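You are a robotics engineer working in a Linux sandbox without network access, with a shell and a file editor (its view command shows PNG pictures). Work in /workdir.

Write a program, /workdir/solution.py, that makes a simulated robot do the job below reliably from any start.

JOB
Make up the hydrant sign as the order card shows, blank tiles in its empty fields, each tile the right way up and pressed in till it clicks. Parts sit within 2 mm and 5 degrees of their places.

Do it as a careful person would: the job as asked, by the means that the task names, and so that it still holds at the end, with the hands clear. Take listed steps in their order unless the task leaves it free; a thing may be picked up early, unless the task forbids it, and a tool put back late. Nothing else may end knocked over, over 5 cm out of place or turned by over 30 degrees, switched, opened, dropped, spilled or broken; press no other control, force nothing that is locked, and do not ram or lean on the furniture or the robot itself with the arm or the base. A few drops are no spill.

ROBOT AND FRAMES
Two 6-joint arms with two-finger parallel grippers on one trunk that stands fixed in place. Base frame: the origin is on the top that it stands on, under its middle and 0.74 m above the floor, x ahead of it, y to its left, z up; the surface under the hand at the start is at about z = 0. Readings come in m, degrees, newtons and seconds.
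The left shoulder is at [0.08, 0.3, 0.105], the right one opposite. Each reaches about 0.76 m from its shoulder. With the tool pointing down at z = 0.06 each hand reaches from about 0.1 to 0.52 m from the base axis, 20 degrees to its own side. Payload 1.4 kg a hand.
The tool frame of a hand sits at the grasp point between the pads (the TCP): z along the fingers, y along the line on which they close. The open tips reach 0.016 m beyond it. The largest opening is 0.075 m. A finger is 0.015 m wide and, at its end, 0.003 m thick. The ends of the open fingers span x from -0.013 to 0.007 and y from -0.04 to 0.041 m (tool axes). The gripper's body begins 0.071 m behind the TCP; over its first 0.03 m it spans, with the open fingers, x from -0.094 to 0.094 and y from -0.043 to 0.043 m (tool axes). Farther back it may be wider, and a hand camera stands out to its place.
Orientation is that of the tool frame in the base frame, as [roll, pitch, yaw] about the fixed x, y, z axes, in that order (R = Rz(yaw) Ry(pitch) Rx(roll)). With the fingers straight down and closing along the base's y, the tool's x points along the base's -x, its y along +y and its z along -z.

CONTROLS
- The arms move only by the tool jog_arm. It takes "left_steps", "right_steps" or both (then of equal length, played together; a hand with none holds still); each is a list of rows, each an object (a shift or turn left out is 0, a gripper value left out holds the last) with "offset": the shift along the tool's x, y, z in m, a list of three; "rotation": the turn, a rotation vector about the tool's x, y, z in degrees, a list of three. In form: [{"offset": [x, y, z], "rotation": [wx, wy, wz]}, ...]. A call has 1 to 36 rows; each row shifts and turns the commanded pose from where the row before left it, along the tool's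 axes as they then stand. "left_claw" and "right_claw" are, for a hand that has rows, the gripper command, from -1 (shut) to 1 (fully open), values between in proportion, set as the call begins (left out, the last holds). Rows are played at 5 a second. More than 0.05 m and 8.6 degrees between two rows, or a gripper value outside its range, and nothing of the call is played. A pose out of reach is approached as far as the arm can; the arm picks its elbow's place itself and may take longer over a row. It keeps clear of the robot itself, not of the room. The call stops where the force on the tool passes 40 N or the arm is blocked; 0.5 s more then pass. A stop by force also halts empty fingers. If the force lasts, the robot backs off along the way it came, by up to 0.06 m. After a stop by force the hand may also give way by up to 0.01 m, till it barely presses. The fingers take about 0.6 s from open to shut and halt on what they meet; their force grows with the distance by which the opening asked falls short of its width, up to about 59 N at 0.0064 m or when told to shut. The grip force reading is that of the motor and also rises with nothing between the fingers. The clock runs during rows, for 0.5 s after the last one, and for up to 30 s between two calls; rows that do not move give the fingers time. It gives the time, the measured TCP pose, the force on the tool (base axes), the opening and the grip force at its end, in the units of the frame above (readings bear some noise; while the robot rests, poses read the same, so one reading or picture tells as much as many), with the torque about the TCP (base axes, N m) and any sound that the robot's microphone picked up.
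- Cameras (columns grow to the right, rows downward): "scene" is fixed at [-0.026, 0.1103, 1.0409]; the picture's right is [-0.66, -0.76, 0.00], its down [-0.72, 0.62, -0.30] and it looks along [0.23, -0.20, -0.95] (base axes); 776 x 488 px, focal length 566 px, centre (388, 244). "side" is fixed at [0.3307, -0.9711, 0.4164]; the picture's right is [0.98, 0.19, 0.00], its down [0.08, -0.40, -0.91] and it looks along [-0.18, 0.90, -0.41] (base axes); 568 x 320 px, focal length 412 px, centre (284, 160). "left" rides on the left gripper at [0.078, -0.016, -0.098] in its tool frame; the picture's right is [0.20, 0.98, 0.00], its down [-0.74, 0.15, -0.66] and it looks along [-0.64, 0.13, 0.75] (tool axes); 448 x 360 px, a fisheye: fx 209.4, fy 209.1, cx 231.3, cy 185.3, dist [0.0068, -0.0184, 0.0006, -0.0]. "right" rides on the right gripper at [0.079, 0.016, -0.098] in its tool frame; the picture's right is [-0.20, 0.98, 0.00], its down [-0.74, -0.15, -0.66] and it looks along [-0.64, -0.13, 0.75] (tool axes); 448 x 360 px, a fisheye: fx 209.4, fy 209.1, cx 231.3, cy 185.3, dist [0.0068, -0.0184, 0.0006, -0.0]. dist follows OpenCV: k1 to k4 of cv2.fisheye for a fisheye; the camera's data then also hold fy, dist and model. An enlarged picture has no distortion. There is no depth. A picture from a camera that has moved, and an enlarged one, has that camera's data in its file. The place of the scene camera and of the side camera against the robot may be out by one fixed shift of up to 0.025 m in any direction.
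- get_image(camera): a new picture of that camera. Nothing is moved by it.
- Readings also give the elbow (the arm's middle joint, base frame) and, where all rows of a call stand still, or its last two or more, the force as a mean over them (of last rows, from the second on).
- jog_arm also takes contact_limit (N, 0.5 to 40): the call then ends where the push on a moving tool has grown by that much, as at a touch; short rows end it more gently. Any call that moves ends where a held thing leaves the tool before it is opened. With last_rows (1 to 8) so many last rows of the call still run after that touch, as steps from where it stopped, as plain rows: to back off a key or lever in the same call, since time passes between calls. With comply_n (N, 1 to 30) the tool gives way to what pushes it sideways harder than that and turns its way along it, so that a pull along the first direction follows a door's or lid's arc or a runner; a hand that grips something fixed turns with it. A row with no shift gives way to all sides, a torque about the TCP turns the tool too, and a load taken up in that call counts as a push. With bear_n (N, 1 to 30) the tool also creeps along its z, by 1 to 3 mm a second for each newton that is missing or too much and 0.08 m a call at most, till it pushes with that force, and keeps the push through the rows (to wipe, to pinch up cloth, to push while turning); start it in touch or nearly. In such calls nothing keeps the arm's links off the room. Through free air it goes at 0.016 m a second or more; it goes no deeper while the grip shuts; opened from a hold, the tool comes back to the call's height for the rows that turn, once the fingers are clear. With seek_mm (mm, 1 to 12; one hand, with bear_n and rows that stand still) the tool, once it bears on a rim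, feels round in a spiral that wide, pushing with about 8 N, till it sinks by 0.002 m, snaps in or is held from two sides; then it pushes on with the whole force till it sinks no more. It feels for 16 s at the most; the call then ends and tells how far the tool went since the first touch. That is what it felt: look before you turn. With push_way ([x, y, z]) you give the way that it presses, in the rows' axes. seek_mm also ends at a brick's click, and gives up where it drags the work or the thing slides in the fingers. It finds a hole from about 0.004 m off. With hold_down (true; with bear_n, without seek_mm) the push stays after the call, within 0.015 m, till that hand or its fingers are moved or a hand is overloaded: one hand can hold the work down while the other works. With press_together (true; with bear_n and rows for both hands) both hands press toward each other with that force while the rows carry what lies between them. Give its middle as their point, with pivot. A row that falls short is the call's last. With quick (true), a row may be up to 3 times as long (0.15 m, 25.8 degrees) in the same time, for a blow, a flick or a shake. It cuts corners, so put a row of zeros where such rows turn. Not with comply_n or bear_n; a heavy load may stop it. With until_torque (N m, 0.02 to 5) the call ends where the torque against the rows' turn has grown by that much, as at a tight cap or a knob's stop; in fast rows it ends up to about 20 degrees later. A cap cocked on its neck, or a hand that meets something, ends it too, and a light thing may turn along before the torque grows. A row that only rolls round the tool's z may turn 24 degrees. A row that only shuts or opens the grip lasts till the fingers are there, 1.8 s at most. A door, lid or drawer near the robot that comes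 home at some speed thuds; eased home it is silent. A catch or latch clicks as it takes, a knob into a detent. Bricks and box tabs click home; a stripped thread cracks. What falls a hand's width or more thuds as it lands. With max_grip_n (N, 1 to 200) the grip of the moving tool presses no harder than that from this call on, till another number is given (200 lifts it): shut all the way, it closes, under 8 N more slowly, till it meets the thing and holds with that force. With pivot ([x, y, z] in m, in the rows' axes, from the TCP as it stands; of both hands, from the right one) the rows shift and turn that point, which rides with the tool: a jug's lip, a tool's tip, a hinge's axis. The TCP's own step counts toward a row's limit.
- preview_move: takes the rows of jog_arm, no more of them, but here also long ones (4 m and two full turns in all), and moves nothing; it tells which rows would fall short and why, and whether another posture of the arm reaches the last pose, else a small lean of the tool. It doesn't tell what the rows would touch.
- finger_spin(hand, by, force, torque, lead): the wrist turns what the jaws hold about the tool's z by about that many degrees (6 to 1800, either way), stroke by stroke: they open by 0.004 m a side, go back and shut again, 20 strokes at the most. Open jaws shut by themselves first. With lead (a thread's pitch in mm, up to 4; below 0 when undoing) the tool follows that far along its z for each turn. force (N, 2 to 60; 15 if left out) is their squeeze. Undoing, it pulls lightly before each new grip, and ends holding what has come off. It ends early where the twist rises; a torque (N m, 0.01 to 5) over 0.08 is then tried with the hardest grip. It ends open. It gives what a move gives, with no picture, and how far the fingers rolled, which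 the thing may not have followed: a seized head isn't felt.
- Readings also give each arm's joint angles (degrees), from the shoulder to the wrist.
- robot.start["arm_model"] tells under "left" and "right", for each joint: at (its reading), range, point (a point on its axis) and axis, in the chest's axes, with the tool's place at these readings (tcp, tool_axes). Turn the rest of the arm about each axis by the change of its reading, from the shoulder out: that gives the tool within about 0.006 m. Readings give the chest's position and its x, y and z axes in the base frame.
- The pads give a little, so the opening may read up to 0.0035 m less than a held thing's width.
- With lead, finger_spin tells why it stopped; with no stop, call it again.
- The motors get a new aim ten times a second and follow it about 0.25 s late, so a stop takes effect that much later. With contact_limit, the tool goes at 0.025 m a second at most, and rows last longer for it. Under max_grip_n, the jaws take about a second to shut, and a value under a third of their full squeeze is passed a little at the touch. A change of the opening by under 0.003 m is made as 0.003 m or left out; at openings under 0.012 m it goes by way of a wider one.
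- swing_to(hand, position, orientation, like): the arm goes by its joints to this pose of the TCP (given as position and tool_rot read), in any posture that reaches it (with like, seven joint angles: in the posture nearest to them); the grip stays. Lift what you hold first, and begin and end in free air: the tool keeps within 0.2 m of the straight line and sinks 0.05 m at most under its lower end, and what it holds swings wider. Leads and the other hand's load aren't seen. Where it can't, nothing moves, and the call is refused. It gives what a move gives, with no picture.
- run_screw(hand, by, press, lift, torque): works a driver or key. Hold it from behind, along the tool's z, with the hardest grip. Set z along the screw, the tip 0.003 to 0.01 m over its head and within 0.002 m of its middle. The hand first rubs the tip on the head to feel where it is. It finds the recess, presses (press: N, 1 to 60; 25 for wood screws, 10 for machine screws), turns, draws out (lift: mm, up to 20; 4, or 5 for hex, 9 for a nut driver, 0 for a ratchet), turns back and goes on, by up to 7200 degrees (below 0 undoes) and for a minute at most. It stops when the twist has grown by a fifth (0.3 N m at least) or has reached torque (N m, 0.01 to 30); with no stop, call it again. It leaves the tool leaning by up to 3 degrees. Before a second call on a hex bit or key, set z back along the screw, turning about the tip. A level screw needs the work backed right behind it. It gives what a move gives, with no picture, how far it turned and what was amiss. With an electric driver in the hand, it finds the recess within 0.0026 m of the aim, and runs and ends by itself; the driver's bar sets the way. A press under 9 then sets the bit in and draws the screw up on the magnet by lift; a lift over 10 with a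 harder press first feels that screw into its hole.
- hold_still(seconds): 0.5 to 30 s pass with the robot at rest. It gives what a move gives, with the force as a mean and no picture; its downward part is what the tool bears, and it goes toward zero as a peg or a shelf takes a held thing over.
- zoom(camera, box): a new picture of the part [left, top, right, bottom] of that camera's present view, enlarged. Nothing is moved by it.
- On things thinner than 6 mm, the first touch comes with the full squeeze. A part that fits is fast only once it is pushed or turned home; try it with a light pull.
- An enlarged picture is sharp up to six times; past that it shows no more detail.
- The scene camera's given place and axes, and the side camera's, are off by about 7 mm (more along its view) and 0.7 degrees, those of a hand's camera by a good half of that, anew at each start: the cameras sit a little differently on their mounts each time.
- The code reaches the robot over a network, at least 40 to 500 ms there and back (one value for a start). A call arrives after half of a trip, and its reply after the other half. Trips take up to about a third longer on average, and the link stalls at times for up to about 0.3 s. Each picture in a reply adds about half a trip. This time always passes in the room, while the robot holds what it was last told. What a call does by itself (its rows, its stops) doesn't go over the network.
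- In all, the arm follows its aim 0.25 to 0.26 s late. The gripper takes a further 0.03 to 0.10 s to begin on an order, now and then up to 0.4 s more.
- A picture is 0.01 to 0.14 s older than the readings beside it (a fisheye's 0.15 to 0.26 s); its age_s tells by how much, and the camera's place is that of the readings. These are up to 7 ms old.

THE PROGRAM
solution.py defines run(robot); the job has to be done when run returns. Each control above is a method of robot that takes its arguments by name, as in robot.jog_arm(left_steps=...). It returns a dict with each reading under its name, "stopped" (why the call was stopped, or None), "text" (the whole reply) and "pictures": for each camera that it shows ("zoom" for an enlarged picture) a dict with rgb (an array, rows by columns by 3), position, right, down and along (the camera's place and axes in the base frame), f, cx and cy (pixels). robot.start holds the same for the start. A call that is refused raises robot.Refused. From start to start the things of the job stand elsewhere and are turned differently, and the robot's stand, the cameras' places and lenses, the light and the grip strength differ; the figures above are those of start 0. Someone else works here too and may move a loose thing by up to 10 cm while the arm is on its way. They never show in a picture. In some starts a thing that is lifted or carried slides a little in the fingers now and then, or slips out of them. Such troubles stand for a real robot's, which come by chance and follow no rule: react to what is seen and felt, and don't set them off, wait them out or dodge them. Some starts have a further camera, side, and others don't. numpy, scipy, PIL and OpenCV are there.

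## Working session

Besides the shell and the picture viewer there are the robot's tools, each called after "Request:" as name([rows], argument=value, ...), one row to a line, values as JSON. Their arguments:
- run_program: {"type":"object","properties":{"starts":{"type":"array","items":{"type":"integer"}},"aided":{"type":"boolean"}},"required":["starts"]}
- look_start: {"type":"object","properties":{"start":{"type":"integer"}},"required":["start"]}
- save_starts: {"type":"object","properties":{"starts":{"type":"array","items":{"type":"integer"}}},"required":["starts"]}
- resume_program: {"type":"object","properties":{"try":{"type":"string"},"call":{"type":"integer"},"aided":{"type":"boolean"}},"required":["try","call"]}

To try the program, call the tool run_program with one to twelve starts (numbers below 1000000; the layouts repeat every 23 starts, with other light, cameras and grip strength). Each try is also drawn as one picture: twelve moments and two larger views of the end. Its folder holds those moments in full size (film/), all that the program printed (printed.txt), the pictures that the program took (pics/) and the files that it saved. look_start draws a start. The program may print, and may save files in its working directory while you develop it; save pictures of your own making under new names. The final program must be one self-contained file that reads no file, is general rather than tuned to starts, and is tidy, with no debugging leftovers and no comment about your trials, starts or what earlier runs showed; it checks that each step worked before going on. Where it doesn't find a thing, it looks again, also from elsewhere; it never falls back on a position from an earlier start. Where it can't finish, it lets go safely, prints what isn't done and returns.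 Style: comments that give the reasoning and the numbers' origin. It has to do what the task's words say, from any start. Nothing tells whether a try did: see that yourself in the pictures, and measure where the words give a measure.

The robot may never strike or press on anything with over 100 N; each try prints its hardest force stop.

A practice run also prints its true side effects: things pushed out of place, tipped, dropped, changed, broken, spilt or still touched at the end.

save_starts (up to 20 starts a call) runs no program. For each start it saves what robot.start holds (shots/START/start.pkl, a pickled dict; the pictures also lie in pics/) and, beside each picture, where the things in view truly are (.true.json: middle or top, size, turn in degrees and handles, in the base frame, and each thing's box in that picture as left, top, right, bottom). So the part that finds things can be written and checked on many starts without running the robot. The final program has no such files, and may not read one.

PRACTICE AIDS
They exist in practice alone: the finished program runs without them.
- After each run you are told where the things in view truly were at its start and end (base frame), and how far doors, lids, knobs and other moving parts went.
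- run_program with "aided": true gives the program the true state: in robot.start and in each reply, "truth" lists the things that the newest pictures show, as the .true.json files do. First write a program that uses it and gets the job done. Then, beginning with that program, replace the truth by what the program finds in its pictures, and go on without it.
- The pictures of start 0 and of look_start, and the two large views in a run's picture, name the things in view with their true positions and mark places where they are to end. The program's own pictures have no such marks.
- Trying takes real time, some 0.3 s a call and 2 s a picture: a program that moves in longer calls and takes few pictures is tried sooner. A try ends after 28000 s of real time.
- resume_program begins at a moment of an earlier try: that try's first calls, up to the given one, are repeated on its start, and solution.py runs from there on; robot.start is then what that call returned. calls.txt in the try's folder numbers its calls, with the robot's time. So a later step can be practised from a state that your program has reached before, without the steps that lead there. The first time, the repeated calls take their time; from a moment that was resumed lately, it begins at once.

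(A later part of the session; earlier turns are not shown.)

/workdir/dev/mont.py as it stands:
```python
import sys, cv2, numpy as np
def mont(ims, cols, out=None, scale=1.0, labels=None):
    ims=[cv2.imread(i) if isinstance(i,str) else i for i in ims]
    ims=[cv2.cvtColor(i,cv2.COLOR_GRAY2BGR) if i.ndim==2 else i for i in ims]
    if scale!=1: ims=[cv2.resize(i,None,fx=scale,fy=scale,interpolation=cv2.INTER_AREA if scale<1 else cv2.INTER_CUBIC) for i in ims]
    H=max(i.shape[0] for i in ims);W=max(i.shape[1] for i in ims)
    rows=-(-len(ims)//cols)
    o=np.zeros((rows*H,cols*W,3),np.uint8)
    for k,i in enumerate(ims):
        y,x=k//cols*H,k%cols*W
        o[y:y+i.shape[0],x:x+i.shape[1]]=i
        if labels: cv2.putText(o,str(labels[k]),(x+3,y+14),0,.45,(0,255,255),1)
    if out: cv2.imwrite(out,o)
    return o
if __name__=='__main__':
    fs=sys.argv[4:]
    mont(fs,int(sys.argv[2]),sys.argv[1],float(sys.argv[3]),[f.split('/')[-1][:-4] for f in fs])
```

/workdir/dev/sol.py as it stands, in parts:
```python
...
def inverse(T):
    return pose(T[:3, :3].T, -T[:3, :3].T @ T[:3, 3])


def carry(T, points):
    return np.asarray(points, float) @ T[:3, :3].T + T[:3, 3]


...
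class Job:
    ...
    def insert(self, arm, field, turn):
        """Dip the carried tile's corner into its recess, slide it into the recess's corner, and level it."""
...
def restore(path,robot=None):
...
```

```bash
cd /workdir && awk '/^\[289 /,/^\[318 /' runs/020_start0/out.txt | grep -E "near|seen|creep" | cut -c1-330; grep -n "\*" runs/020_start1/out.txt | grep -v snap | cut -c1-250 | head -20
```

```text
[295 464s] seen 0.95 [-1.65  1.19  2.42 -0.    0.04 -0.12] 0.11 rise 0.07
[296 468s] creep [ 54.6   31.26  78.65  54.09  75.59 -39.93] move [ 0.12  2.77  4.92 -7.71 -0.15 -0.12] used [ 0.3   0.47  0.26 -0.27 -0.18 -0.26] lag [ 0.    0.6   0.35 -0.24 -0.33 -0.37] miss [-2.2   1.   -0.59  0.16 -0.08 -0.23]
[297 468s] near 0.0 0.74 place [-201.73  -13.24   -5.73   -0.01    0.11    7.57] off [-0.98 -0.14  2.27  0.36  0.02  0.08]
[298 469s] creep [ 55.03  33.91  83.48  46.34  75.59 -39.94] move [-0.14 -0.45 -1.11  1.73 -0.17  0.01] used [-0.19 -0.71 -0.28  0.2  -0.18  0.  ] lag [-0.09 -1.1  -0.3   0.04 -0.11  0.05] miss [ 2.44  0.39  2.35 -0.38  0.37  0.19]
[299 469s] near 10.0 0.74 place [-200.86  -11.58   -4.6    -0.      0.16    7.53] off [ 0.13 -2.14  5.97 -0.25 -0.37 -0.04]
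[300 471s] creep [ 54.78  33.85  82.4   48.23  75.35 -39.98] move [-0.15  0.1   1.27 -1.94 -0.01 -0.14] used [-0.19  0.53  0.3  -0.26 -0.   -0.26] lag [-0.18  0.56  0.44 -0.39 -0.09 -0.4 ] miss [-0.21 -0.34 -0.79  0.1   0.03  0.15]
[301 471s] near 0.0 0.75 place [-200.76  -11.03   -5.75   -0.01    0.22    7.31] off [-0.07 -0.26  2.05  0.18 -0.04  0.02]
[302 473s] creep [ 54.61  33.92  83.53  46.42  75.44 -39.99] move [-0.06 -0.44 -1.15  1.55 -0.1   0.01] used [-0.   -0.71 -0.29  0.14 -0.18  0.  ] lag [-0.01 -0.7  -1.17  0.64 -0.05  0.04] miss [ 2.87  2.    3.09 -0.34  0.19  0.04]
[303 473s] near 10.0 0.74 place [-200.89  -11.56   -4.58   -0.01    0.28    7.56] off [ 1.47 -1.74  5.17 -0.13 -0.15 -0.22]
[304 475s] creep [ 54.56  33.46  83.26  47.47  75.21 -40.02] move [ 0.03  0.42  0.53 -1.31  0.04 -0.15] used [ 0.    0.53  0.35 -0.31  0.   -0.26] lag [-0.04  0.86 -0.14  0.29  0.03 -0.39] miss [-0.72  0.1  -0.27  0.25 -0.35 -0.01]
[305 475s] near 0.0 0.73 place [-201.4   -12.24   -5.7    -0.01    0.32    7.44] off [-0.19  0.02  1.87  0.39  0.3  -0.02]
[306 477s] creep [ 54.63  33.54  84.29  45.56  75.22 -40.04] move [ 0.07 -0.18 -1.73  2.26  0.07  0.1 ] used [ 0.   -0.71 -0.64  0.34  0.    0.3 ] lag [-0.01 -0.75 -0.59  0.34 -0.    0.13] miss [-0.2   0.05  0.16  0.   -0.01  0.16]
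[307 477s] near 10.0 0.79 place [-201.46  -12.41   -4.93    0.      0.37    7.5 ] off [-0.27 -0.02  9.28  0.15  0.03 -0.3 ]
[308 479s] creep [ 54.72  33.41  82.51  47.81  75.29 -39.76] move [-0.    0.39  1.52 -1.93 -0.04 -0.22] used [-0.    0.53  0.16 -0.07 -0.   -0.26] lag [ 0.06  0.77  0.33 -0.51 -0.04 -0.23] miss [-0.14 -0.07 -2.5   0.04  0.04  0.04]
[309 479s] near 0.0 0.79 place [-201.12  -11.98   -5.72   -0.      0.42    7.44] off [ 0.52 -0.43  3.2   0.18 -0.06 -0.04]
[310 481s] creep [ 54.65  33.56  83.85  46.31  75.29 -40.01] move [-0.02 -0.29 -1.13  1.36 -0.08  0.01] used [-0.   -0.71 -0.62  0.34 -0.    0.  ] lag [-0.08 -0.92 -0.51  0.26 -0.08 -0.01] miss [ 0.26  0.33  1.13 -0.08  0.19 -0.02]
[311 481s] near 10.0 0.79 place [-201.57  -12.     -4.83    0.01    0.46    7.5 ] off [ 0.07 -0.17  8.01  0.08 -0.18 -0.08]
[312 483s] creep [ 54.7   33.48  82.62  47.75  75.29 -39.99] move [-0.05  0.32  1.4  -1.93 -0.11 -0.03] used [-0.    0.53  0.23 -0.25 -0.18 -0.  ] lag [-0.07  0.43  0.61 -0.34 -0.3  -0.06] miss [-1.52 -0.84 -0.55  0.19 -0.06 -0.06]
[313 483s] near 0.0 0.72 place [-201.44  -12.28   -5.8     0.      0.51    7.49] off [-1.13  1.13  2.22  0.34  0.05 -0.1 ]
[314 485s] creep [ 54.72  33.89  83.64  45.91  75.31 -39.97] move [-0.06 -0.66 -0.82  1.64 -0.15 -0.03] used [-0.   -0.71 -0.58  0.31 -0.18 -0.  ] lag [ 0.02 -1.    0.08 -0.24 -0.09  0.03] miss [-0.83 -0.44 -0.47 -0.17  0.07  0.03]
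[315 485s] near 10.0 0.81 place [-201.39  -12.08   -5.07    0.02    0.55    7.46] off [-0.98 -0.    9.94  0.03 -0.07  0.  ]
[316 487s] creep [ 54.64  33.52  82.16  48.09  75.07 -40.03] move [-0.01  0.17  2.1  -2.5   0.07  0.04] used [-0.    0.53  0.38 -0.28  0.    0.  ] lag [ 0.04  0.56  0.56 -0.51  0.14  0.04] miss [-0.49  0.02 -0.91 -0.1  -0.08  0.  ]
[317 487s] near 0.0 0.74 place [-201.29  -11.82   -5.85    0.02    0.6     7.33] off [-0.25 -0.42  1.96  0.13  0.03  0.06]
[336 512s] seen 1.0 [-2.1  -1.35 -1.33 -0.01 -0.04 -0.17] 0.12 rise 0.05
[337 516s] creep [ 43.26  27.89  84.41  75.56  90.22 -42.85] move [ 0.16  2.12  6.83 -8.76  0.29 -0.11] used [ 0.3   0.54  0.48 -0.36  0.18 -0.3 ] lag [ 0.22  0.58  0.33 -0.21  0.31 -0.27] miss [-0.48 -0.69  0.43  0.07 -0.12  0.11]
[338 516s] near 0.0 0.72 place [-200.63  -14.42   -9.79   -0.01   -0.09    7.57] off [-0.99  0.46  0.3  -0.12  0.1  -0.28]
[347 531s] creep [40.11 33.46 86.06 69.32 90.54 -9.28] move [ 0.  -0.7 -1.7  2.4  0.  -0. ] used [ 0.   -0.54 -0.48  0.36  0.   -0.  ] lag [-0.04 -0.82 -0.31  0.16  0.06 -0.04] miss [ 0.28 -0.45  0.97  0.09  0.3  -0.01]
[353 540s] seen 1.0 [-6.32  5.53 -1.09  0.01  0.    0.23] 0.05 rise 12.12
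[354 544s] creep [ -7.59  14.16 104.37  69.74  90.78  84.67] move [-1.31  1.4   7.66 -9.25 -0.24 -0.45] used [-0.3   0.56  0.42 -0.3  -0.18 -0.3 ] lag [-0.45  0.38  0.47 -0.48 -0.28 -0.36] miss [ 0.57  0.76  0.82 -0.31 -0.09  0.09]
[355 544s] near 0.0 1.0 place [-436.34   25.22   -8.89    0.02    0.03   96.92] off [-1.2  -2.38 -0.36  0.08  0.2  -0.04]
[364 566s] creep [ 51.1    0.43 129.41  57.83  90.5  -42.22] move [-0.   -1.19 -1.8   2.99 -0.   -0.  ] used [-0.   -0.65 -0.41  0.28 -0.   -0.  ] lag [-0.11 -0.43 -0.49  0.27  0.01 -0.1 ] miss [-0.18 -0.53 -0.52 -0.08 -0.11  0.01]
[373 585s] seen 1.0 [ 2.46  0.94  3.11  0.    0.03 -0.11] 0.0 rise 0.12
[374 589s] creep [ 62.24  45.52  55.32  79.21  90.19 -71.76] move [-0.11  0.81  7.68 -8.12  0.09 -0.24] used [-0.19  0.53  0.45 -0.38  0.18 -0.26] lag [-0.11  0.56  0.67 -0.51  0.14 -0.19] miss [ 0.63 -0.69 -1.23  0.13  0.    0.02]
[375 589s] near 0.0 0.88 place [-197.12  -10.28   -5.29   -0.05    0.09   44.56] off [-0.39 -0.3   2.21  0.39 -0.05  0.11]
[376 591s] creep [ 62.04  46.29  62.79  71.23  90.32 -72.06] move [-0.08 -0.   -1.76  1.87 -0.11  0.03] used [-0.19 -0.   -0.31  0.09 -0.18  0.  ] lag [-0.2  -0.17  0.51 -0.34 -0.23 -0.09] miss [-0.44 -1.56 -2.33  0.24 -0.02  0.08]
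[377 591s] near 10.0 0.99 place [-196.94   -9.97   -4.82   -0.07    0.16   44.44] off [-1.    1.42 11.71  0.52 -0.04  0.03]
[378 594s] creep [ 61.97  46.46  60.21  73.52  90.25 -71.93] move [-0.08  0.05  2.61 -2.45 -0.11 -0.04] used [-0.19  0.    0.54 -0.43 -0.18 -0.  ] lag [-0.27  0.22 -0.23  0.24 -0.26 -0.03] miss [-0.22  0.52  1.64  0.13  0.04 -0.05]
[379 594s] near 0.0 0.91 place [-196.9   -10.09   -5.02   -0.11    0.23   44.48] off [-0.16 -0.65 -1.62  0.37 -0.16 -0.03]
[380 596s] creep [ 61.96  46.29  63.59  70.41  90.22 -71.94] move [-0.09 -0.06 -2.52  2.68 -0.15 -0.09] used [-0.19 -0.    0.02 -0.08 -0.18 -0.26] lag [-0.09 -0.18 -0.19  0.08 -0.02 -0.15] miss [ 0.47  0.33  2.35 -0.25 -0.09 -0.  ]
[381 596s] near 10.0 0.99 place [-196.77  -10.02   -4.66   -0.14    0.3    44.5 ] off [ 0.08 -0.6   7.51  0.01 -0.02 -0.04]
[382 598s] creep [ 61.77  46.4   61.27  72.93  89.91 -72.13] move [ 0.06 -0.01  1.68 -1.91  0.09  0.05] used [ 0.   -0.    0.23 -0.16  0.18  0.  ] lag [-0.04  0.06  0.54 -0.48  0.18 -0.05] miss [-0.34 -0.06 -1.79  0.05 -0.01  0.01]
[383 598s] near 0.0 1.0 place [-197.09  -10.48   -5.14   -0.17    0.36   44.54] off [ 0.08 -0.29  2.12  0.27 -0.05 -0.05]
[384 600s] creep [ 61.87  46.33  62.64  71.34  90.   -72.03] move [ 0.01 -0.18 -1.46  1.67 -0.07 -0.05] used [ 0.   -0.83 -0.06 -0.01 -0.   -0.  ] lag [-0.11 -0.74  0.02 -0.15 -0.07 -0.07] miss [-0.66  0.27 -1.07  0.05  0.06 -0.04]
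[385 600s] near 10.0 0.99 place [-197.41  -11.02   -4.36   -0.18    0.42   44.67] off [-0.04 -0.58 10.5   0.31 -0.09 -0.06]
[386 603s] creep [ 61.98  46.07  61.1   73.14  90.   -72.01] move [-0.05  0.24  1.9  -2.14 -0.13 -0.14] used [-0.    0.54  0.35 -0.29 -0.18 -0.26] lag [-0.06  0.6   0.57 -0.53 -0.21 -0.3 ] miss [-0.42  0.03 -1.4   0.04  0.02 -0.02]
[387 603s] near 0.0 1.0 place [-197.58  -11.05   -5.43   -0.22    0.48   44.65] off [ 0.01 -0.46  2.31  0.27 -0.11 -0.03]
[388 605s] creep [ 61.99  46.26  62.78  71.24  89.91 -72.11] move [-0.07 -0.12 -1.51  1.66 -0.1  -0.04] used [-0.   -0.83 -0.03 -0.07 -0.18 -0.  ] lag [-0.07 -0.64 -0.79  0.46 -0.15 -0.04] miss [-0.34  1.05  1.94 -0.05 -0.02 -0.03]
[389 605s] near 10.0 1.0 place [-197.69  -11.05   -4.73   -0.24    0.54   44.77] off [-0.31 -1.41  7.02  0.18 -0.06 -0.14]
[390 606s] creep [ 61.99  45.95  62.02  72.37  89.78 -72.11] move [-0.08  0.38  1.01 -1.44 -0.03 -0.17] used [-0.19  0.54  0.44 -0.39 -0.   -0.26] lag [-0.17  0.85  0.56 -0.34  0.01 -0.22] miss [-0.24 -1.21 -2.79  0.46 -0.15 -0.02]
[391 606s] near 0.0 1.0 place [-197.14  -10.27   -5.66   -0.26    0.59   44.57] off [-1.11  0.87  3.36  0.66  0.13  0.22]
[392 608s] creep [ 61.89  46.03  62.91  70.88  89.74 -72.31] move [-0.12  0.08 -1.57  1.95 -0.05  0.09] used [-0.19  0.54 -0.33  0.14 -0.    0.3 ] lag [-0.24  0.62 -1.24  0.81 -0.05  0.06] miss [ 0.15  1.36  3.31 -0.14  0.1   0.19]
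[393 608s] near 10.0 1.0 place [-196.78  -10.     -5.     -0.29    0.64   44.49] off [-0.39 -1.5   6.04  0.07 -0.11 -0.09]
[394 610s] creep [ 61.81  46.03  62.25  72.16  89.75 -71.99] move [-0.12  0.25  0.92 -1.34 -0.1  -0.22] used [-0.19  0.54  0.49 -0.37 -0.18 -0.26] lag [-0.23  0.71 -0.2   0.1  -0.22 -0.3 ] miss [ 0.11  1.02  1.66 -0.04  0.05  0.  ]
[395 610s] near 0.0 1.0 place [-196.92   -9.97   -5.39   -0.32    0.68   44.61] off [-0.   -1.32 -1.33  0.24 -0.1  -0.16]
[414 635s] seen 1.0 [-3.7   0.29 -1.27 -0.   -0.03  0.12] 0.12 rise 0.05
[415 639s] creep [40.01 31.28 79.28 77.4  90.34 -9.6 ] move [-0.05  1.41  7.73 -9.05  0.19  0.3 ] used [-0.    0.49  0.44 -0.37  0.18  0.3 ] lag [-0.11  0.61  0.15 -0.27  0.1   0.14] miss [ 0.88 -0.66  0.34 -0.07  0.07 -0.05]
[416 639s] near 0.0 0.87 place [-198.5   -14.27   -9.74    0.03   -0.09   44.67] off [-1.9   0.48  0.87  0.03  0.17 -0.08]
[425 653s] creep [39.86 30.13 90.7  65.28 90.46 -8.99] move [ 0.   -0.74 -1.69  2.43  0.   -0.  ] used [ 0.   -0.56 -0.44  0.28  0.   -0.  ] lag [-0.01 -0.95  0.02 -0.11  0.05 -0.02] miss [-0.33 -0.22  0.38  0.09  0.3  -0.01]
[431 657s] seen 1.0 [-1.63  1.44 -1.32 -0.   -0.03  0.04] 0.0 rise 0.05
[432 661s] creep [39.85 30.03 80.99 76.7  90.52 -8.97] move [-0.18  2.17  6.8  -8.64  0.01 -0.17] used [-0.36  0.53  0.32 -0.33  0.   -0.3 ] lag [-0.32  0.72  0.1  -0.06 -0.02 -0.36] miss [-0.17  0.27 -0.1  -0.05 -0.23 -0.1 ]
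[433 661s] near 0.0 0.85 place [-201.25  -14.72   -9.76    0.03   -0.09   45.14] off [-0.82  1.58  0.89  0.05 -0.06 -0.04]
[442 675s] creep [39.72 30.46 90.47 65.19 90.38 -9.13] move [-0.   -0.75 -1.68  2.42  0.   -0.  ] used [-0.   -0.72 -0.26  0.12  0.   -0.  ] lag [-0.01 -0.82 -0.21  0.08 -0.03  0.09] miss [ 0.07  0.06  0.44 -0.01  0.1   0.1 ]
[448 679s] seen 1.0 [-1.39  1.43 -1.21 -0.   -0.03  0.15] 0.0 rise 0.05
[449 683s] creep [39.77 30.35 80.54 77.02 90.57 -9.14] move [-0.19  2.02  6.96 -8.85 -0.05 -0.06] used [-0.36  0.61  0.23 -0.22 -0.   -0.  ] lag [-0.25  0.51  0.11 -0.18  0.   -0.06] miss [ 0.72  0.58  1.05  0.02  0.18 -0.18]
[450 683s] near 0.0 0.88 place [-202.21  -13.23   -9.74    0.03   -0.09   45.33] off [-1.62  0.9  -0.04  0.01  0.3  -0.08]
[459 697s] creep [39.59 30.53 90.3  65.38 90.5  -9.15] move [ 0.   -0.74 -1.68  2.42  0.   -0.  ] used [ 0.   -0.76 -0.24  0.1   0.   -0.  ] lag [ 0.04 -0.82 -0.31  0.12  0.08  0.04] miss [ 0.43  0.02  0.63  0.09  0.11 -0.  ]
[465 701s] seen 1.0 [-0.89  1.48 -1.25 -0.   -0.02  0.17] 0.0 rise 0.05
[466 705s] creep [39.56 29.94 81.14 76.44 90.51 -9.16] move [-0.18  2.55  6.17 -8.2   0.02  0.  ] used [-0.36  0.57  0.19 -0.2   0.    0.  ] lag [-0.34  0.72  0.18 -0.11 -0.02 -0.11] miss [-0.54  0.12 -0.82 -0.04 -0.23 -0.12]
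[467 705s] near 0.0 0.88 place [-202.64  -11.88   -9.64    0.03   -0.09   45.57] off [-0.5   0.18  1.81  0.07 -0.09 -0.19]
[468 707s] creep [39.36 32.34 87.33 68.15 90.55 -9.05] move [-0.12 -0.27 -1.45  1.89 -0.03  0.01] used [-0.36 -0.78 -0.27  0.11 -0.    0.  ] lag [-0.33 -0.93 -0.44  0.39  0.03  0.06] miss [-0.03  0.16  1.71  0.04  0.04  0.03]
[469 707s] near 10.0 0.98 place [-202.94  -12.04   -9.64    0.06   -0.15   45.61] off [ 0.11  1.07  8.33 -0.02  0.14 -0.1 ]
[470 709s] creep [39.21 32.22 86.04 69.76 90.49 -9.1 ] move [ 0.01  0.32  1.43 -1.86  0.03  0.08] used [ 0.    0.63  0.18 -0.17  0.    0.  ] lag [-0.12  0.77  0.16 -0.19 -0.04  0.06] miss [-0.09 -0.58 -0.81 -0.05 -0.09  0.18]
[471 709s] near 0.0 0.91 place [-202.47  -12.13   -9.52    0.09   -0.22   45.51] off [-0.57  1.05  0.88  0.04 -0.   -0.07]
[480 723s] creep [39.54 30.35 90.53 65.02 90.46 -9.21] move [ 0.   -0.74 -1.68  2.42  0.   -0.  ] used [ 0.   -0.78 -0.34  0.22  0.   -0.  ] lag [ 0.1  -0.77 -0.18  0.25  0.03  0.  ] miss [-0.93  0.65 -0.6   0.01 -0.2  -0.1 ]
[486 727s] seen 1.0 [-1.23  1.51 -1.36 -0.   -0.03  0.19] 0.0 rise 0.05
[487 731s] creep [39.62 30.09 80.89 76.84 90.56 -9.19] move [-0.24  2.27  6.66 -8.7  -0.04  0.03] used [-0.36  0.63  0.17 -0.18 -0.    0.  ] lag [-0.25  0.38  0.45 -0.36 -0.09 -0.03] miss [-0.21  0.94  0.4  -0.08  0.17 -0.14]
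[488 731s] near 0.0 0.9 place [-203.43  -12.07   -9.56    0.03   -0.09   45.6 ] off [-0.6   0.72  0.5   0.04  0.28 -0.18]
[497 745s] creep [39.5  30.7  89.91 65.6  90.5  -9.15] move [ 0.   -0.73 -1.69  2.42  0.   -0.  ] used [ 0.   -0.78 -0.27  0.23  0.   -0.  ] lag [ 0.07 -0.74 -0.35  0.16  0.08  0.06] miss [ 0.69  0.18  0.01  0.09  0.11 -0.  ]
[503 749s] seen 1.0 [-1.43  1.8  -1.16 -0.   -0.03  0.17] 0.0 rise 0.05
[504 753s] creep [39.51 29.93 80.84 76.66 90.5  -9.21] move [-0.21  2.47  6.61 -8.45  0.03 -0.04] used [-0.36  0.53  0.29 -0.25  0.   -0.  ] lag [-0.29  0.46  0.33 -0.19 -0.05 -0.18] miss [-0.31  0.47  0.29 -0.06 -0.03 -0.25]
[505 753s] near 0.0 0.87 place [-203.35  -12.06   -9.67    0.03   -0.09   45.53] off [-0.66  0.72  0.81  0.08  0.05 -0.05]
[514 767s] creep [39.59 30.62 90.22 65.27 90.48 -9.16] move [ 0.   -0.74 -1.68  2.42  0.   -0.  ] used [ 0.   -0.77 -0.3   0.2   0.   -0.  ] lag [-0.05 -0.56 -0.85  0.54 -0.01  0.05] miss [ 1.19 -0.4   0.93 -0.    0.    0.1 ]
[520 771s] seen 1.0 [-1.19  1.74 -1.19 -0.   -0.03  0.01] 0.0 rise 0.05
[521 775s] creep [39.59 30.27 80.66 76.89 90.57 -9.22] move [-0.18  2.18  6.7  -8.66 -0.04 -0.12] used [-0.36  0.5   0.3  -0.23 -0.   -0.3 ] lag [-0.3   0.49  0.53 -0.51 -0.11 -0.29] miss [ 0.04  0.67 -0.98 -0.1   0.07 -0.04]
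[522 775s] near 0.0 0.9 place [-203.11  -11.67   -9.67    0.03   -0.09   45.39] off [-0.98  0.72  1.77  0.1   0.19 -0.32]
[523 777s] creep [39.35 32.46 87.13 68.52 90.64 -9.35] move [-0.16 -0.42 -1.21  1.5  -0.12  0.09] used [-0.36 -0.68 -0.52  0.34 -0.18  0.3 ] lag [-0.25 -0.94 -0.22  0.06 -0.2   0.26] miss [ 0.05  0.67  0.3   0.01  0.24 -0.15]
[524 777s] near 10.0 0.97 place [-203.02  -12.17   -9.53    0.06   -0.15   45.46] off [-0.04  2.06  9.6   0.01  0.33  0.05]
[525 779s] creep [39.09 32.3  85.63 70.29 90.53 -9.22] move [ 0.15  0.19  1.89 -2.39 -0.02  0.07] used [ 0.3   0.5   0.4  -0.34 -0.    0.  ] lag [ 0.11  0.4   0.3  -0.24 -0.09  0.03] miss [ 0.15 -0.96  1.02 -0.07  0.11  0.23]
[526 779s] near 0.0 0.92 place [-201.7   -13.22   -9.63    0.08   -0.21   45.13] off [-0.54  1.93 -0.9   0.08  0.22  0.08]
[535 793s] creep [39.68 30.6  90.36 65.04 90.46 -9.07] move [ 0.   -0.75 -1.67  2.42  0.   -0.  ] used [ 0.   -0.68 -0.4   0.23  0.   -0.  ] lag [ 0.01 -0.74 -0.18  0.17  0.02  0.01] miss [-0.84  0.09 -0.45  0.   -0.1   0.  ]
< truncated lines 91-1882 >
...2  0.   -0.  ] used [ 0.   -0.68 -0.47  0.32  0.   -0.  ] lag [-0.04 -0.67 -0.59  0.44  0.01 -0.04] miss [-0.24 -0.18  0.47  0.   -0.01  0.  ]
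[6764 9015s] seen 1.0 [ 1.14  1.19 -1.13 -0.02  0.    0.12] 0.11 rise 0.1
[6765 9019s] creep [ 46.09  20.22  96.71  71.67  90.41 -92.68] move [ 0.    2.59  5.31 -8.42  0.1   0.22] used [ 0.    0.52  0.31 -0.26  0.18  0.15] lag [-0.03  0.51  0.13 -0.18  0.15  0.02] miss [-0.07 -0.83  0.8   0.11  0.03 -0.11]
[6766 9019s] near 0.0 0.8 place [-200.2   -15.14   -9.34   -0.06   -0.01   45.21] off [ 0.08  1.06 -0.42  0.18  0.22  0.14]
[6774 9033s] creep [ 46.09  22.78 102.25  63.38  90.21 -92.81] move [ 0.   -0.9  -1.62  2.51  0.   -0.  ] used [ 0.   -0.67 -0.52  0.37  0.   -0.  ] lag [-0.03 -0.65 -0.69  0.52 -0.01  0.07] miss [-0.16 -0.24  0.56 -0.    0.01  0.1 ]
[6780 9037s] seen 1.0 [ 0.97  1.29 -1.4  -0.02  0.    0.12] 0.11 rise 0.1
[6781 9041s] creep [ 46.24  20.28  97.09  71.33  90.42 -92.73] move [-0.08  2.4   5.19 -8.21  0.09  0.11] used [-0.    0.51  0.24 -0.23  0.18  0.15] lag [ 0.03  0.63  0.32 -0.44  0.23  0.06] miss [ 0.06 -0.33 -0.96  0.02 -0.05 -0.12]
[6782 9041s] near 0.0 0.8 place [-201.02  -14.99   -9.15   -0.06   -0.01   45.09] off [0.3  0.58 0.99 0.11 0.19 0.05]
[6790 9054s] creep [ 46.12  22.76 102.21  63.53  90.2  -92.68] move [ 0.   -0.9  -1.62  2.51  0.   -0.  ] used [ 0.   -0.66 -0.59  0.43  0.   -0.  ] lag [-0.08 -0.68 -0.55  0.31 -0.01  0.02] miss [-0.47 -0.25 -0.07  0.1   0.01  0.1 ]
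[6796 9059s] seen 1.0 [ 0.85  0.66 -1.34 -0.02  0.    0.16] 0.11 rise 0.1
[6797 9062s] creep [ 46.03  20.32  96.91  71.59  90.14 -92.88] move [ 0.21  2.39  5.32 -8.44  0.37  0.48] used [ 0.3   0.56  0.27 -0.31  0.18  0.15] lag [ 0.13  0.19  0.74 -0.62  0.13  0.18] miss [-0.96  0.99  0.24  0.21  0.05  0.2 ]
[6798 9062s] near 0.0 0.8 place [-198.88  -16.65   -9.23   -0.06   -0.02   44.95] off [1.54 1.49 0.09 0.2  0.34 0.03]
[6806 9076s] creep [ 46.2   23.08 101.78  63.65  90.3  -92.68] move [ 0.   -0.89 -1.62  2.51  0.   -0.  ] used [ 0.   -0.67 -0.57  0.38  0.   -0.  ] lag [-0.07 -0.56 -0.77  0.57  0.    0.03] miss [-0.47 -0.09  0.21 -0.1  -0.    0.1 ]
[6812 9080s] seen 1.0 [ 0.84  1.07 -1.35 -0.02  0.    0.13] 0.11 rise 0.1
[6813 9084s] creep [ 46.19  20.65  96.37  71.48  90.3  -92.69] move [ 0.05  2.26  5.57 -8.25  0.21  0.28] used [ 0.    0.41  0.46 -0.44  0.18  0.15] lag [ 0.1   0.2   0.76 -0.75  0.21  0.35] miss [ 0.57  0.22  0.02  0.22 -0.03  0.1 ]
[6814 9084s] near 0.0 0.8 place [-199.22  -15.18   -9.38   -0.06   -0.01   45.14] off [ 0.84  1.71  0.24  0.16  0.38 -0.09]
[6822 9098s] creep [ 45.87  22.82 102.46  63.43  90.22 -92.73] move [ 0.   -0.91 -1.61  2.51  0.   -0.  ] used [ 0.   -0.63 -0.65  0.46  0.   -0.  ] lag [-0.06 -0.7  -0.63  0.41 -0.01  0.04] miss [-0.31 -0.11  0.33  0.1   0.01  0.1 ]
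[6828 9102s] seen 1.0 [ 0.77  0.51 -1.05 -0.02  0.   -0.07] 0.11 rise 0.12
[6829 9106s] creep [ 46.26  20.    97.24  71.46  90.5  -92.6 ] move [ 0.02  2.29  5.52 -8.42  0.01  0.21] used [ 0.    0.33  0.58 -0.56  0.    0.15] lag [ 0.13  0.35  0.49 -0.51  0.05  0.26] miss [ 0.64 -0.28  0.29  0.02 -0.05 -0.01]
[6830 9106s] near 0.0 0.8 place [-201.2   -17.18   -9.35   -0.05   -0.01   45.2 ] off [ 0.18  1.55  0.11  0.09  0.17 -0.03]
[6838 9119s] creep [ 45.96  22.67 102.39  63.35  90.11 -92.76] move [ 0.   -0.9  -1.62  2.52  0.   -0.  ] used [ 0.   -0.66 -0.64  0.44  0.   -0.  ] lag [ 0.03 -0.54 -0.68  0.36  0.08  0.14] miss [-0.06 -0.31 -0.45  0.   -0.08  0.11]
[6844 9124s] seen 1.0 [ 0.89  0.65 -1.17 -0.02  0.   -0.04] 0.11 rise 0.12
[6845 9127s] creep [ 46.12  20.08  97.33  71.19  90.3  -92.67] move [ 0.21  2.41  5.17 -8.1   0.21  0.24] used [ 0.3   0.33  0.54 -0.54  0.18  0.15] lag [ 0.14  0.16  0.83 -0.65  0.05  0.07] miss [-0.64  0.93 -0.21  0.01  0.13  0.08]
[6846 9127s] near 0.0 0.8 place [-199.89  -17.45   -9.14   -0.06   -0.01   44.92] off [1.73 1.42 0.59 0.3  0.12 0.06]
[6854 9141s] creep [ 46.08  22.51 102.48  63.52  90.32 -92.8 ] move [ 0.   -0.9  -1.62  2.52  0.   -0.  ] used [ 0.   -0.61 -0.66  0.4   0.   -0.  ] lag [ 0.02 -0.37 -0.64  0.24  0.    0.03] miss [ 0.15 -0.25 -1.49 -0.1  -0.    0.  ]
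[6860 9145s] seen 1.0 [ 1.02  0.68 -1.25 -0.02  0.   -0.08] 0.11 rise 0.12
[6861 9149s] creep [ 46.16  20.05  97.11  71.54  90.33 -92.83] move [ 0.11  2.34  5.56 -8.52  0.18  0.13] used [ 0.3   0.26  0.66 -0.58  0.18  0.15] lag [ 0.19  0.55  0.31 -0.34  0.22  0.13] miss [-0.82 -0.48 -0.26 -0.18 -0.04  0.1 ]
[6862 9149s] near 0.0 0.82 place [-200.68  -16.96   -9.34   -0.06   -0.01   44.77] off [ 0.49  0.51  0.25  0.09 -0.01  0.03]
[6870 9162s] creep [ 46.33  23.17 101.53  64.11  90.21 -92.67] move [ 0.   -0.88 -1.62  2.51  0.   -0.  ] used [ 0.   -0.51 -0.65  0.34  0.   -0.  ] lag [ 0.03 -0.61 -0.46  0.25  0.01 -0.07] miss [ 0.16  0.45 -0.22  0.   -0.01 -0.1 ]
[6876 9167s] seen 1.0 [ 0.5   1.09 -1.1  -0.02  0.    0.05] 0.11 rise 0.1
[6877 9170s] creep [ 46.46  20.58  96.27  71.84  90.48 -92.49] move [-0.14  2.16  5.85 -8.62  0.03 -0.05] used [-0.36  0.38  0.52 -0.49  0.   -0.  ] lag [-0.1   0.44  0.43 -0.38  0.13  0.17] miss [ 1.22 -0.03  0.08 -0.08 -0.13 -0.09]
[6878 9170s] near 0.0 0.8 place [-199.37  -15.58   -9.29   -0.05   -0.01   45.06] off [0.75 2.16 0.35 0.06 0.09 0.03]
[6886 9184s] creep [ 45.96  22.82 102.09  63.8   90.35 -92.92] move [ 0.   -0.89 -1.62  2.51  0.   -0.  ] used [ 0.   -0.55 -0.58  0.3   0.   -0.  ] lag [-0.01 -0.71 -0.61  0.49  0.1   0.01] miss [-0.35  0.41  1.17  0.01 -0.1   0.02]
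[6892 9188s] seen 1.0 [ 0.85  1.16 -1.24 -0.02  0.    0.07] 0.11 rise 0.1
[6893 9192s] creep [ 46.38  20.3   96.91  71.58  90.5  -92.57] move [-0.24  2.21  5.58 -8.5   0.01 -0.01] used [-0.36  0.41  0.48 -0.45  0.   -0.  ] lag [-0.13  0.64  0.19 -0.2   0.04  0.06] miss [ 1.29 -0.43 -0.13 -0.18 -0.04 -0.16]
[6894 9192s] near 0.0 0.8 place [-201.47  -15.46   -9.3    -0.06   -0.01   45.18] off [ 0.21  1.7   0.33  0.14 -0.02  0.06]
[6902 9206s] creep [ 45.8   22.6  102.31  63.5   90.21 -92.8 ] move [ 0.   -0.89 -1.63  2.52  0.   -0.  ] used [ 0.   -0.62 -0.59  0.38  0.   -0.  ] lag [-0.02 -0.58 -0.58  0.43  0.01 -0.02] miss [-0.15  0.32 -0.28 -0.1  -0.01  0.  ]
[6908 9210s] seen 1.0 [ 0.64  0.36 -1.18 -0.02  0.    0.07] 0.11 rise 0.1
[6909 9214s] creep [ 46.23  19.94  97.33  71.22  90.5  -92.63] move [ 0.02  2.49  5.26 -8.16  0.02  0.25] used [ 0.    0.5   0.37 -0.35  0.    0.15] lag [-0.04  0.24  0.79 -0.82  0.04  0.23] miss [-0.4   0.13 -0.15  0.32 -0.04  0.13]
[6910 9214s] near 0.0 0.8 place [-200.85  -16.88   -9.4    -0.05   -0.01   45.12] off [ 0.6   1.26  0.58  0.11  0.46 -0.06]
[6918 9227s] creep [ 46.19  22.88 101.84  63.78  90.22 -92.81] move [ 0.   -0.88 -1.63  2.51  0.   -0.  ] used [ 0.   -0.6  -0.58  0.4   0.   -0.  ] lag [ 0.01 -0.9   0.07 -0.25 -0.02  0.01] miss [ 0.08  0.5  -0.96  0.3   0.02 -0.  ]
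[6924 9231s] seen 1.0 [ 0.84  0.98 -1.25 -0.02  0.    0.09] 0.11 rise 0.1
[6925 9235s] creep [ 46.22  20.34  96.56  71.79  90.44 -92.85] move [ 0.05  2.4   5.58 -8.61  0.07  0.31] used [ 0.    0.39  0.53 -0.54  0.    0.15] lag [-0.03  0.59  0.15 -0.16  0.04  0.27] miss [-0.28 -0.25  0.46 -0.18 -0.04  0.15]
[6926 9235s] near 0.0 0.8 place [-199.75  -15.83   -9.46   -0.05   -0.01   44.97] off [ 0.61  1.26 -0.05  0.1  -0.   -0.09]
[6934 9248s] creep [ 45.92  22.98 101.94  63.69  90.25 -92.98] move [ 0.   -0.89 -1.62  2.51  0.   -0.  ] used [ 0.   -0.72 -0.32  0.14  0.   -0.  ] lag [ 0.05 -0.71 -0.64  0.53  0.1   0.06] miss [ 0.04 -0.08  1.31 -0.1  -0.1   0.02]
[6940 9252s] seen 1.0 [ 0.86  0.75 -1.3  -0.02  0.   -0.03] 0.11 rise 0.12
[6941 9256s] creep [ 46.09  20.45  96.57  71.67  90.44 -92.87] move [ 0.11  2.19  5.73 -8.54  0.07  0.14] used [ 0.3   0.47  0.38 -0.39  0.    0.15] lag [ 0.22  0.77  0.1  -0.22  0.12  0.21] miss [-0.82 -0.37 -0.5  -0.18 -0.12  0.14]
[6942 9256s] near 0.0 0.8 place [-199.72  -16.23   -9.47   -0.05   -0.01   44.78] off [ 0.47  1.1   0.72  0.07  0.02 -0.02]
[6950 9270s] creep [ 46.05  22.78 102.12  63.5   90.32 -92.83] move [ 0.   -0.89 -1.62  2.51  0.   -0.  ] used [ 0.   -0.72 -0.45  0.3   0.   -0.  ] lag [-0.03 -0.67 -0.67  0.56  0.01 -0.03] miss [-0.23 -0.03  0.62 -0.1  -0.01  0.  ]
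[6956 9274s] seen 1.0 [ 0.69  1.5  -1.18 -0.02  0.    0.04] 0.11 rise 0.1
[6957 9278s] creep [ 46.12  20.28  96.86  71.45  90.52 -92.73] move [-0.05  2.33  5.46 -8.31 -0.    0.04] used [-0.    0.59  0.27 -0.32 -0.    0.  ] lag [-0.04  0.39  0.71 -0.87 -0.08 -0.06] miss [ 0.02 -0.08 -0.67  0.31  0.08 -0.02]
[6958 9278s] near 0.0 0.8 place [-201.05  -15.08   -9.26   -0.06   -0.01   45.04] off [0.37 0.88 0.92 0.21 0.47 0.05]
[6966 9291s] creep [ 46.3   22.72 102.12  63.86  90.3  -92.59] move [ 0.   -0.89 -1.63  2.52  0.   -0.  ] used [ 0.   -0.7  -0.54  0.4   0.   -0.  ] lag [ 0.13 -0.41 -0.64  0.12  0.07  0.15] miss [ 0.62 -1.39 -1.19  0.1  -0.07  0.01]
[6972 9295s] seen 1.0 [ 0.43  1.57 -1.17 -0.02  0.    0.22] 0.11 rise 0.1
[6973 9299s] creep [ 46.44  20.23  96.89  71.57  90.49 -92.52] move [-0.22  2.2   5.68 -8.5   0.02  0.06] used [-0.36  0.51  0.44 -0.54  0.    0.  ] lag [-0.19  0.43  0.63 -0.57  0.07 -0.04] miss [ 0.87  0.69 -0.27 -0.08 -0.07 -0.21]
[6974 9299s] near 0.0 0.8 place [-201.56  -15.75   -9.3    -0.06   -0.01   45.25] off [1.31 1.28 0.59 0.11 0.04 0.1 ]
[6982 9313s] creep [ 46.06  22.82 102.06  63.52  90.23 -92.94] move [ 0.   -0.89 -1.62  2.51  0.   -0.  ] used [ 0.   -0.58 -0.58  0.29  0.   -0.  ] lag [ 0.02 -0.59 -0.78  0.69  0.09  0.14] miss [-0.11  0.63  0.94 -0.2  -0.09  0.11]
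[6988 9317s] seen 1.0 [ 0.96  0.52 -1.39 -0.02  0.    0.03] 0.11 rise 0.12
[6989 9321s] creep [ 46.17  20.4   96.86  71.64  90.46 -92.9 ] move [ 0.06  2.33  5.35 -8.49  0.06  0.24] used [ 0.    0.48  0.52 -0.55  0.    0.15] lag [ 0.06  0.7   0.19 -0.27  0.15  0.1 ] miss [-0.02 -0.44  0.13 -0.18 -0.15 -0.11]
[6990 9321s] near 0.0 0.8 place [-199.36  -15.81   -9.47   -0.06   -0.01   44.87] off [ 0.45  1.47 -0.09  0.06 -0.06  0.13]
[6998 9334s] creep [ 46.06  22.75 102.29  63.26  90.31 -92.82] move [ 0.   -0.9  -1.62  2.51  0.   -0.  ] used [ 0.   -0.58 -0.66  0.45  0.   -0.  ] lag [ 0.05 -0.59 -0.44  0.34 -0.    0.05] miss [ 0.32  0.74 -0.89 -0.1   0.    0.  ]
[7004 9338s] seen 1.0 [ 0.77  1.18 -1.25 -0.02  0.   -0.02] 0.11 rise 0.1
[7005 9342s] creep [ 46.17  20.2   96.81  71.58  90.54 -92.88] move [-0.    2.45  5.48 -8.44 -0.03  0.23] used [-0.    0.57  0.39 -0.44 -0.    0.15] lag [ 0.04  0.31  0.45 -0.45  0.01  0.22] miss [ 0.19 -0.1   1.3   0.21 -0.01  0.04]
[7006 9342s] near 0.0 0.8 place [-200.59  -15.57   -9.22   -0.06   -0.01   45.08] off [ 0.68  1.2  -1.05  0.19  0.41 -0.08]
[7014 9355s] creep [ 46.11  22.89 102.27  63.24  90.31 -92.77] move [ 0.   -0.9  -1.61  2.51  0.   -0.  ] used [ 0.   -0.59 -0.57  0.4   0.   -0.  ] lag [ 0.04 -0.76 -0.42  0.12 -0.02  0.04] miss [ 0.3  -0.55  0.34  0.3   0.02 -0.  ]
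[7020 9360s] seen 1.0 [ 1.27  0.85 -1.25 -0.02  0.    0.01] 0.11 rise 0.1
[7021 9363s] creep [ 46.19  20.46  96.88  71.26  90.32 -92.79] move [ 0.06  2.3   5.25 -8.07  0.19  0.27] used [ 0.    0.46  0.41 -0.44  0.18  0.15] lag [ 0.07  0.35  0.82 -0.85  0.12  0.19] miss [ 0.64  0.49 -1.04  0.11  0.06 -0.03]
[7022 9363s] near 0.0 0.8 place [-199.92  -15.47   -9.36   -0.06   -0.01   45.11] off [1.46 1.61 1.33 0.21 0.21 0.01]
[7023 9365s] creep [ 46.18  22.87 101.72  63.6   90.57 -92.57] move [-0.01 -0.74 -0.93  1.56 -0.09 -0.  ] used [-0.   -0.65 -0.51  0.29 -0.18 -0.  ] lag [-0.03 -0.58 -0.52  0.01  0.02  0.02] miss [-0.74 -1.1  -0.23  0.22 -0.2   0.05]
[7024 9365s] near 10.0 0.8 place [-199.67  -15.8    -9.12   -0.1    -0.02   45.06] off [ 0.22  1.21  9.6   0.01  0.34 -0.05]
[7025 9367s] creep [ 46.19  22.06 100.8   65.44  90.28 -92.59] move [ 0.02  0.79  1.3  -2.31  0.16  0.02] used [ 0.    0.42  0.58 -0.61  0.18  0.  ] lag [ 0.12  0.53  0.16 -0.3   0.04  0.08] miss [ 1.14 -0.98  0.92 -0.    0.14 -0.04]
[7026 9367s] near 0.0 0.8 place [-199.84  -15.43   -9.25   -0.14   -0.03   45.05] off [ 0.11  1.88 -0.85  0.32  0.12  0.02]
[7034 9381s] creep [ 46.08  22.96 102.07  63.58  90.23 -92.82] move [ 0.   -0.9  -1.61  2.51  0.   -0.  ] used [ 0.   -0.62 -0.52  0.18  0.   -0.  ] lag [-0.02 -0.84 -0.21  0.19  0.01 -0.02] miss [-0.13  1.45  0.01 -0.1  -0.01  0.  ]
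[7040 9385s] seen 1.0 [ 1.01  1.09 -1.07 -0.02  0.    0.05] 0.11 rise 0.1
[7041 9389s] creep [ 46.35  20.54  96.43  71.73  90.5  -92.61] move [-0.05  2.12  5.8  -8.54  0.01  0.15] used [-0.    0.46  0.41 -0.48  0.    0.15] lag [-0.02  0.64  0.05 -0.01  0.06  0.24] miss [-0.31  0.24  0.5  -0.28 -0.06  0.12]
[7042 9389s] near 0.0 0.8 place [-199.54  -16.18   -9.19   -0.06   -0.01   45.04] off [ 0.95  1.12 -0.09  0.09 -0.11 -0.09]
[7050 9403s] creep [ 46.02  22.87 102.01  63.54  90.01 -92.81] move [ 0.   -0.89 -1.62  2.51  0.   -0.  ] used [ 0.   -0.71 -0.39  0.18  0.   -0.  ] lag [ 0.07 -0.65 -0.55  0.28 -0.01  0.07] miss [ 0.46 -0.39  0.26 -0.    0.01 -0.  ]
[7056 9407s] seen 1.0 [ 1.15  0.79 -1.15 -0.02  0.    0.03] 0.11 rise 0.1
[7057 9410s] creep [ 46.17  19.97  97.29  71.14  90.29 -92.62] move [ 0.08  2.84  4.74 -7.9   0.22  0.17] used [ 0.3   0.53  0.26 -0.3   0.18  0.15] lag [ 0.07  0.71  0.26 -0.29  0.16  0.07] miss [-1.36  0.4  -1.09 -0.19  0.02  0.15]
[7058 9410s] near 0.0 0.8 place [-198.83  -15.94   -9.36   -0.06   -0.01   44.98] off [ 1.28  0.78  1.43  0.2  -0.04 -0.02]
[7059 9412s] creep [ 46.48  22.63 102.03  63.23  90.53 -92.37] move [-0.14 -0.42 -1.34  1.95 -0.05 -0.15] used [-0.36 -0.68 -0.46  0.22 -0.   -0.39] lag [-0.17 -0.72 -0.35  0.25  0.01 -0.31] miss [ 1.12  0.56 -0.18 -0.09 -0.01 -0.1 ]
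[7060 9412s] near 10.0 0.8 place [-200.17  -14.99   -9.22   -0.1    -0.03   45.3 ] off [ 1.95  0.73  9.74  0.16  0.02 -0.22]
[7061 9414s] creep [ 46.16  22.24 100.59  65.16  90.47 -92.6 ] move [-0.09  0.7   1.42 -2.03 -0.03  0.13] used [-0.36  0.6   0.26 -0.29 -0.    0.15] lag [-0.14  0.46  0.44 -0.43 -0.01  0.09] miss [ 1.43  0.01  0.11  0.11  0.01 -0.28]
[7062 9414s] near 0.0 0.8 place [-199.91  -15.15   -9.38   -0.13   -0.03   45.27] off [ 0.96  3.14 -0.53  0.22  0.26  0.26]
[7063 9416s] creep [ 45.84  23.08 101.83  63.28  90.45 -92.42] move [ 0.25 -0.87 -1.17  1.94 -0.05 -0.06] used [ 0.3  -0.68 -0.42  0.23 -0.   -0.  ] lag [ 0.16 -0.53 -0.47  0.13 -0.06  0.04] miss [-0.7  -0.37 -0.75 -0.    0.06  0.18]
[7064 9416s] near 10.0 0.83 place [-198.98  -16.29   -9.38   -0.17   -0.04   45.02] off [ 1.03  1.91 10.24  0.21  0.16  0.02]
[7065 9418s] creep [ 46.23  22.06 100.72  65.31  90.46 -92.53] move [ 0.07  0.84  1.37 -2.21 -0.1   0.01] used [ 0.    0.55  0.33 -0.35 -0.18  0.  ] lag [ 0.05  0.6   0.45 -0.5  -0.28 -0.01] miss [ 0.61  0.04 -0.82 -0.01  0.1  -0.06]
469:[762 1314s]    * jog_arm {'stopped': 'stopped in row 20 (left hand): the held thing left the tool; the commanded pose is now the measured one', 'stopped in row 20 (left hand)': 'the held thing left the tool; the commanded pose is now the measured
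```

```bash
cd /workdir && ls runs/020_start19 | grep -E "^o0(30[0-9]|36[0-9]|67[0-9])_(tiles|near)"; ls runs/020_start13 | grep -E "^o031[0-9]_tiles";  ls runs/020_start1 | grep -E "^o0(53[0-9]|7[23][0-9])_(tiles|near)"; python3 - <<'E'
import sys; sys.path.insert(0,'dev')
from sol import *
for s in (19,13,1):
    import glob
    job,_=restore(glob.glob(f'runs/020_start{s}/c*prep.pkl')[0])
    print(s,[(t.size[0],carry(inverse(job.base),t.place[:3,3]).round()[:2].tolist(),round(t.agreement,2)) for t in job.loose if t.agreement<.85 or t.size[0]==12])
E
grep -E "^\[(57[0-8]) " runs/020_start13/out.txt | grep -v creep | cut -c1-200
```

```text
o0303_tiles.jpg
o0365_tiles.jpg
o0673_tiles.jpg
o0312_tiles.jpg
o0532_tiles.jpg
o0722_tiles.jpg
o0724_near.jpg
o0726_near.jpg
o0728_near.jpg
o0730_near.jpg
o0732_near.jpg
o0734_near.jpg
o0736_near.jpg
19 [(12.0, [96.0, -474.0], np.float64(1.0)), (12.0, [100.0, 28.0], np.float64(0.97)), (25.0, [255.0, -404.0], np.float64(0.81)), (25.0, [321.0, -25.0], np.float64(0.81)), (25.0, [250.0, -27.0], np.float64(0.8)), (12.0, [101.0, -297.0], np.float64(0.78)), (25.0, [198.0, -452.0], np.float64(0.78)), (25.0, [170.0, -17.0], np.float64(0.78)), (12.0, [87.0, -288.0], np.float64(0.76)), (12.0, [6.0, -518.0], np.float64(0.76)), (25.0, [216.0, -587.0], np.float64(0.76)), (12.0, [73.0, -280.0], np.float64(0.66)), (25.0, [69.0, -428.0], np.float64(0.63)), (25.0, [417.0, -553.0], np.float64(0.62))]
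13 [(12.0, [256.0, 254.0], np.float64(1.0)), (12.0, [135.0, -242.0], np.float64(0.99)), (12.0, [149.0, -482.0], np.float64(0.96)), (25.0, [419.0, -399.0], np.float64(0.73))]
1 [(12.0, [156.0, -291.0], np.float64(1.0)), (12.0, [149.0, -564.0], np.float64(0.91)), (25.0, [279.0, 126.0], np.float64(0.81)), (25.0, [404.0, -29.0], np.float64(0.8)), (25.0, [219.0, -52.0], np.float64(0.79)), (25.0, [250.0, -427.0], np.float64(0.77)), (25.0, [153.0, -447.0], np.float64(0.77)), (25.0, [319.0, -417.0], np.float64(0.72)), (25.0, [332.0, -26.0], np.float64(0.7)), (12.0, [136.0, -9.0], np.float64(0.7)), (25.0, [146.0, -86.0], np.float64(0.68)), (25.0, [437.0, -539.0], np.float64(0.62))]
[573 973s] seen 1.0 [-1.59 -2.82 -2.02 -0.   -0.02 -0.12] 0.03 rise 0.1
[575 977s] near 0.0 0.93 place [-302.05  -90.11   -9.91   -0.     -0.08    2.14] off [-0.14  0.92 -0.73 -0.27  0.24 -0.48]
[578 981s] held 0.73 36.9 [   0.03   -0.18  -10.02   -2.33   -0.04 -179.93] moved [-0.18  0.18  0.35  0.03 -1.24  0.05]
[578 981s] TROUBLE a move leaves the reach of the left arm
[578 981s] checkpoint trouble
```

```bash
cd /workdir && python3 dev/mont.py view/a.png 4 0.8 runs/020_start19/o0303_tiles.jpg runs/020_start19/o0365_tiles.jpg runs/020_start19/o0673_tiles.jpg runs/020_start13/o0312_tiles.jpg runs/020_start1/o0532_tiles.jpg runs/020_start1/o0722_tiles.jpg runs/020_start1/o0736_near.jpg runs/020_start19/o0463_glance.jpg; ls runs/020_start19/o00[67]*survey*; grep -E "^\[(73[4-8]) " runs/020_start1/out.txt | grep -v creep | cut -c1-200
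```

```text
runs/020_start19/o0068_survey.jpg
runs/020_start19/o0069_survey.jpg
runs/020_start19/o0070_survey.jpg
runs/020_start19/o0071_survey.jpg
runs/020_start19/o0072_survey.jpg
runs/020_start19/o0073_survey.jpg
runs/020_start19/o0074_survey.jpg
runs/020_start19/o0075_survey.jpg
runs/020_start19/o0076_survey.jpg
[734 1265s] near 10.0 0.58 place [-242.76  159.     -2.17    0.06    0.07  160.43] off [ 0.88  0.8   8.09  0.16  0.14 -0.04]
[736 1268s] near 0.0 0.57 place [-242.32  159.14   -2.17    0.07    0.08  160.41] off [ 1.18  1.59 -0.99  0.24  0.14 -0.04]
[738 1272s] TROUBLE a tile has slipped from the fingers
[738 1272s] checkpoint trouble
```

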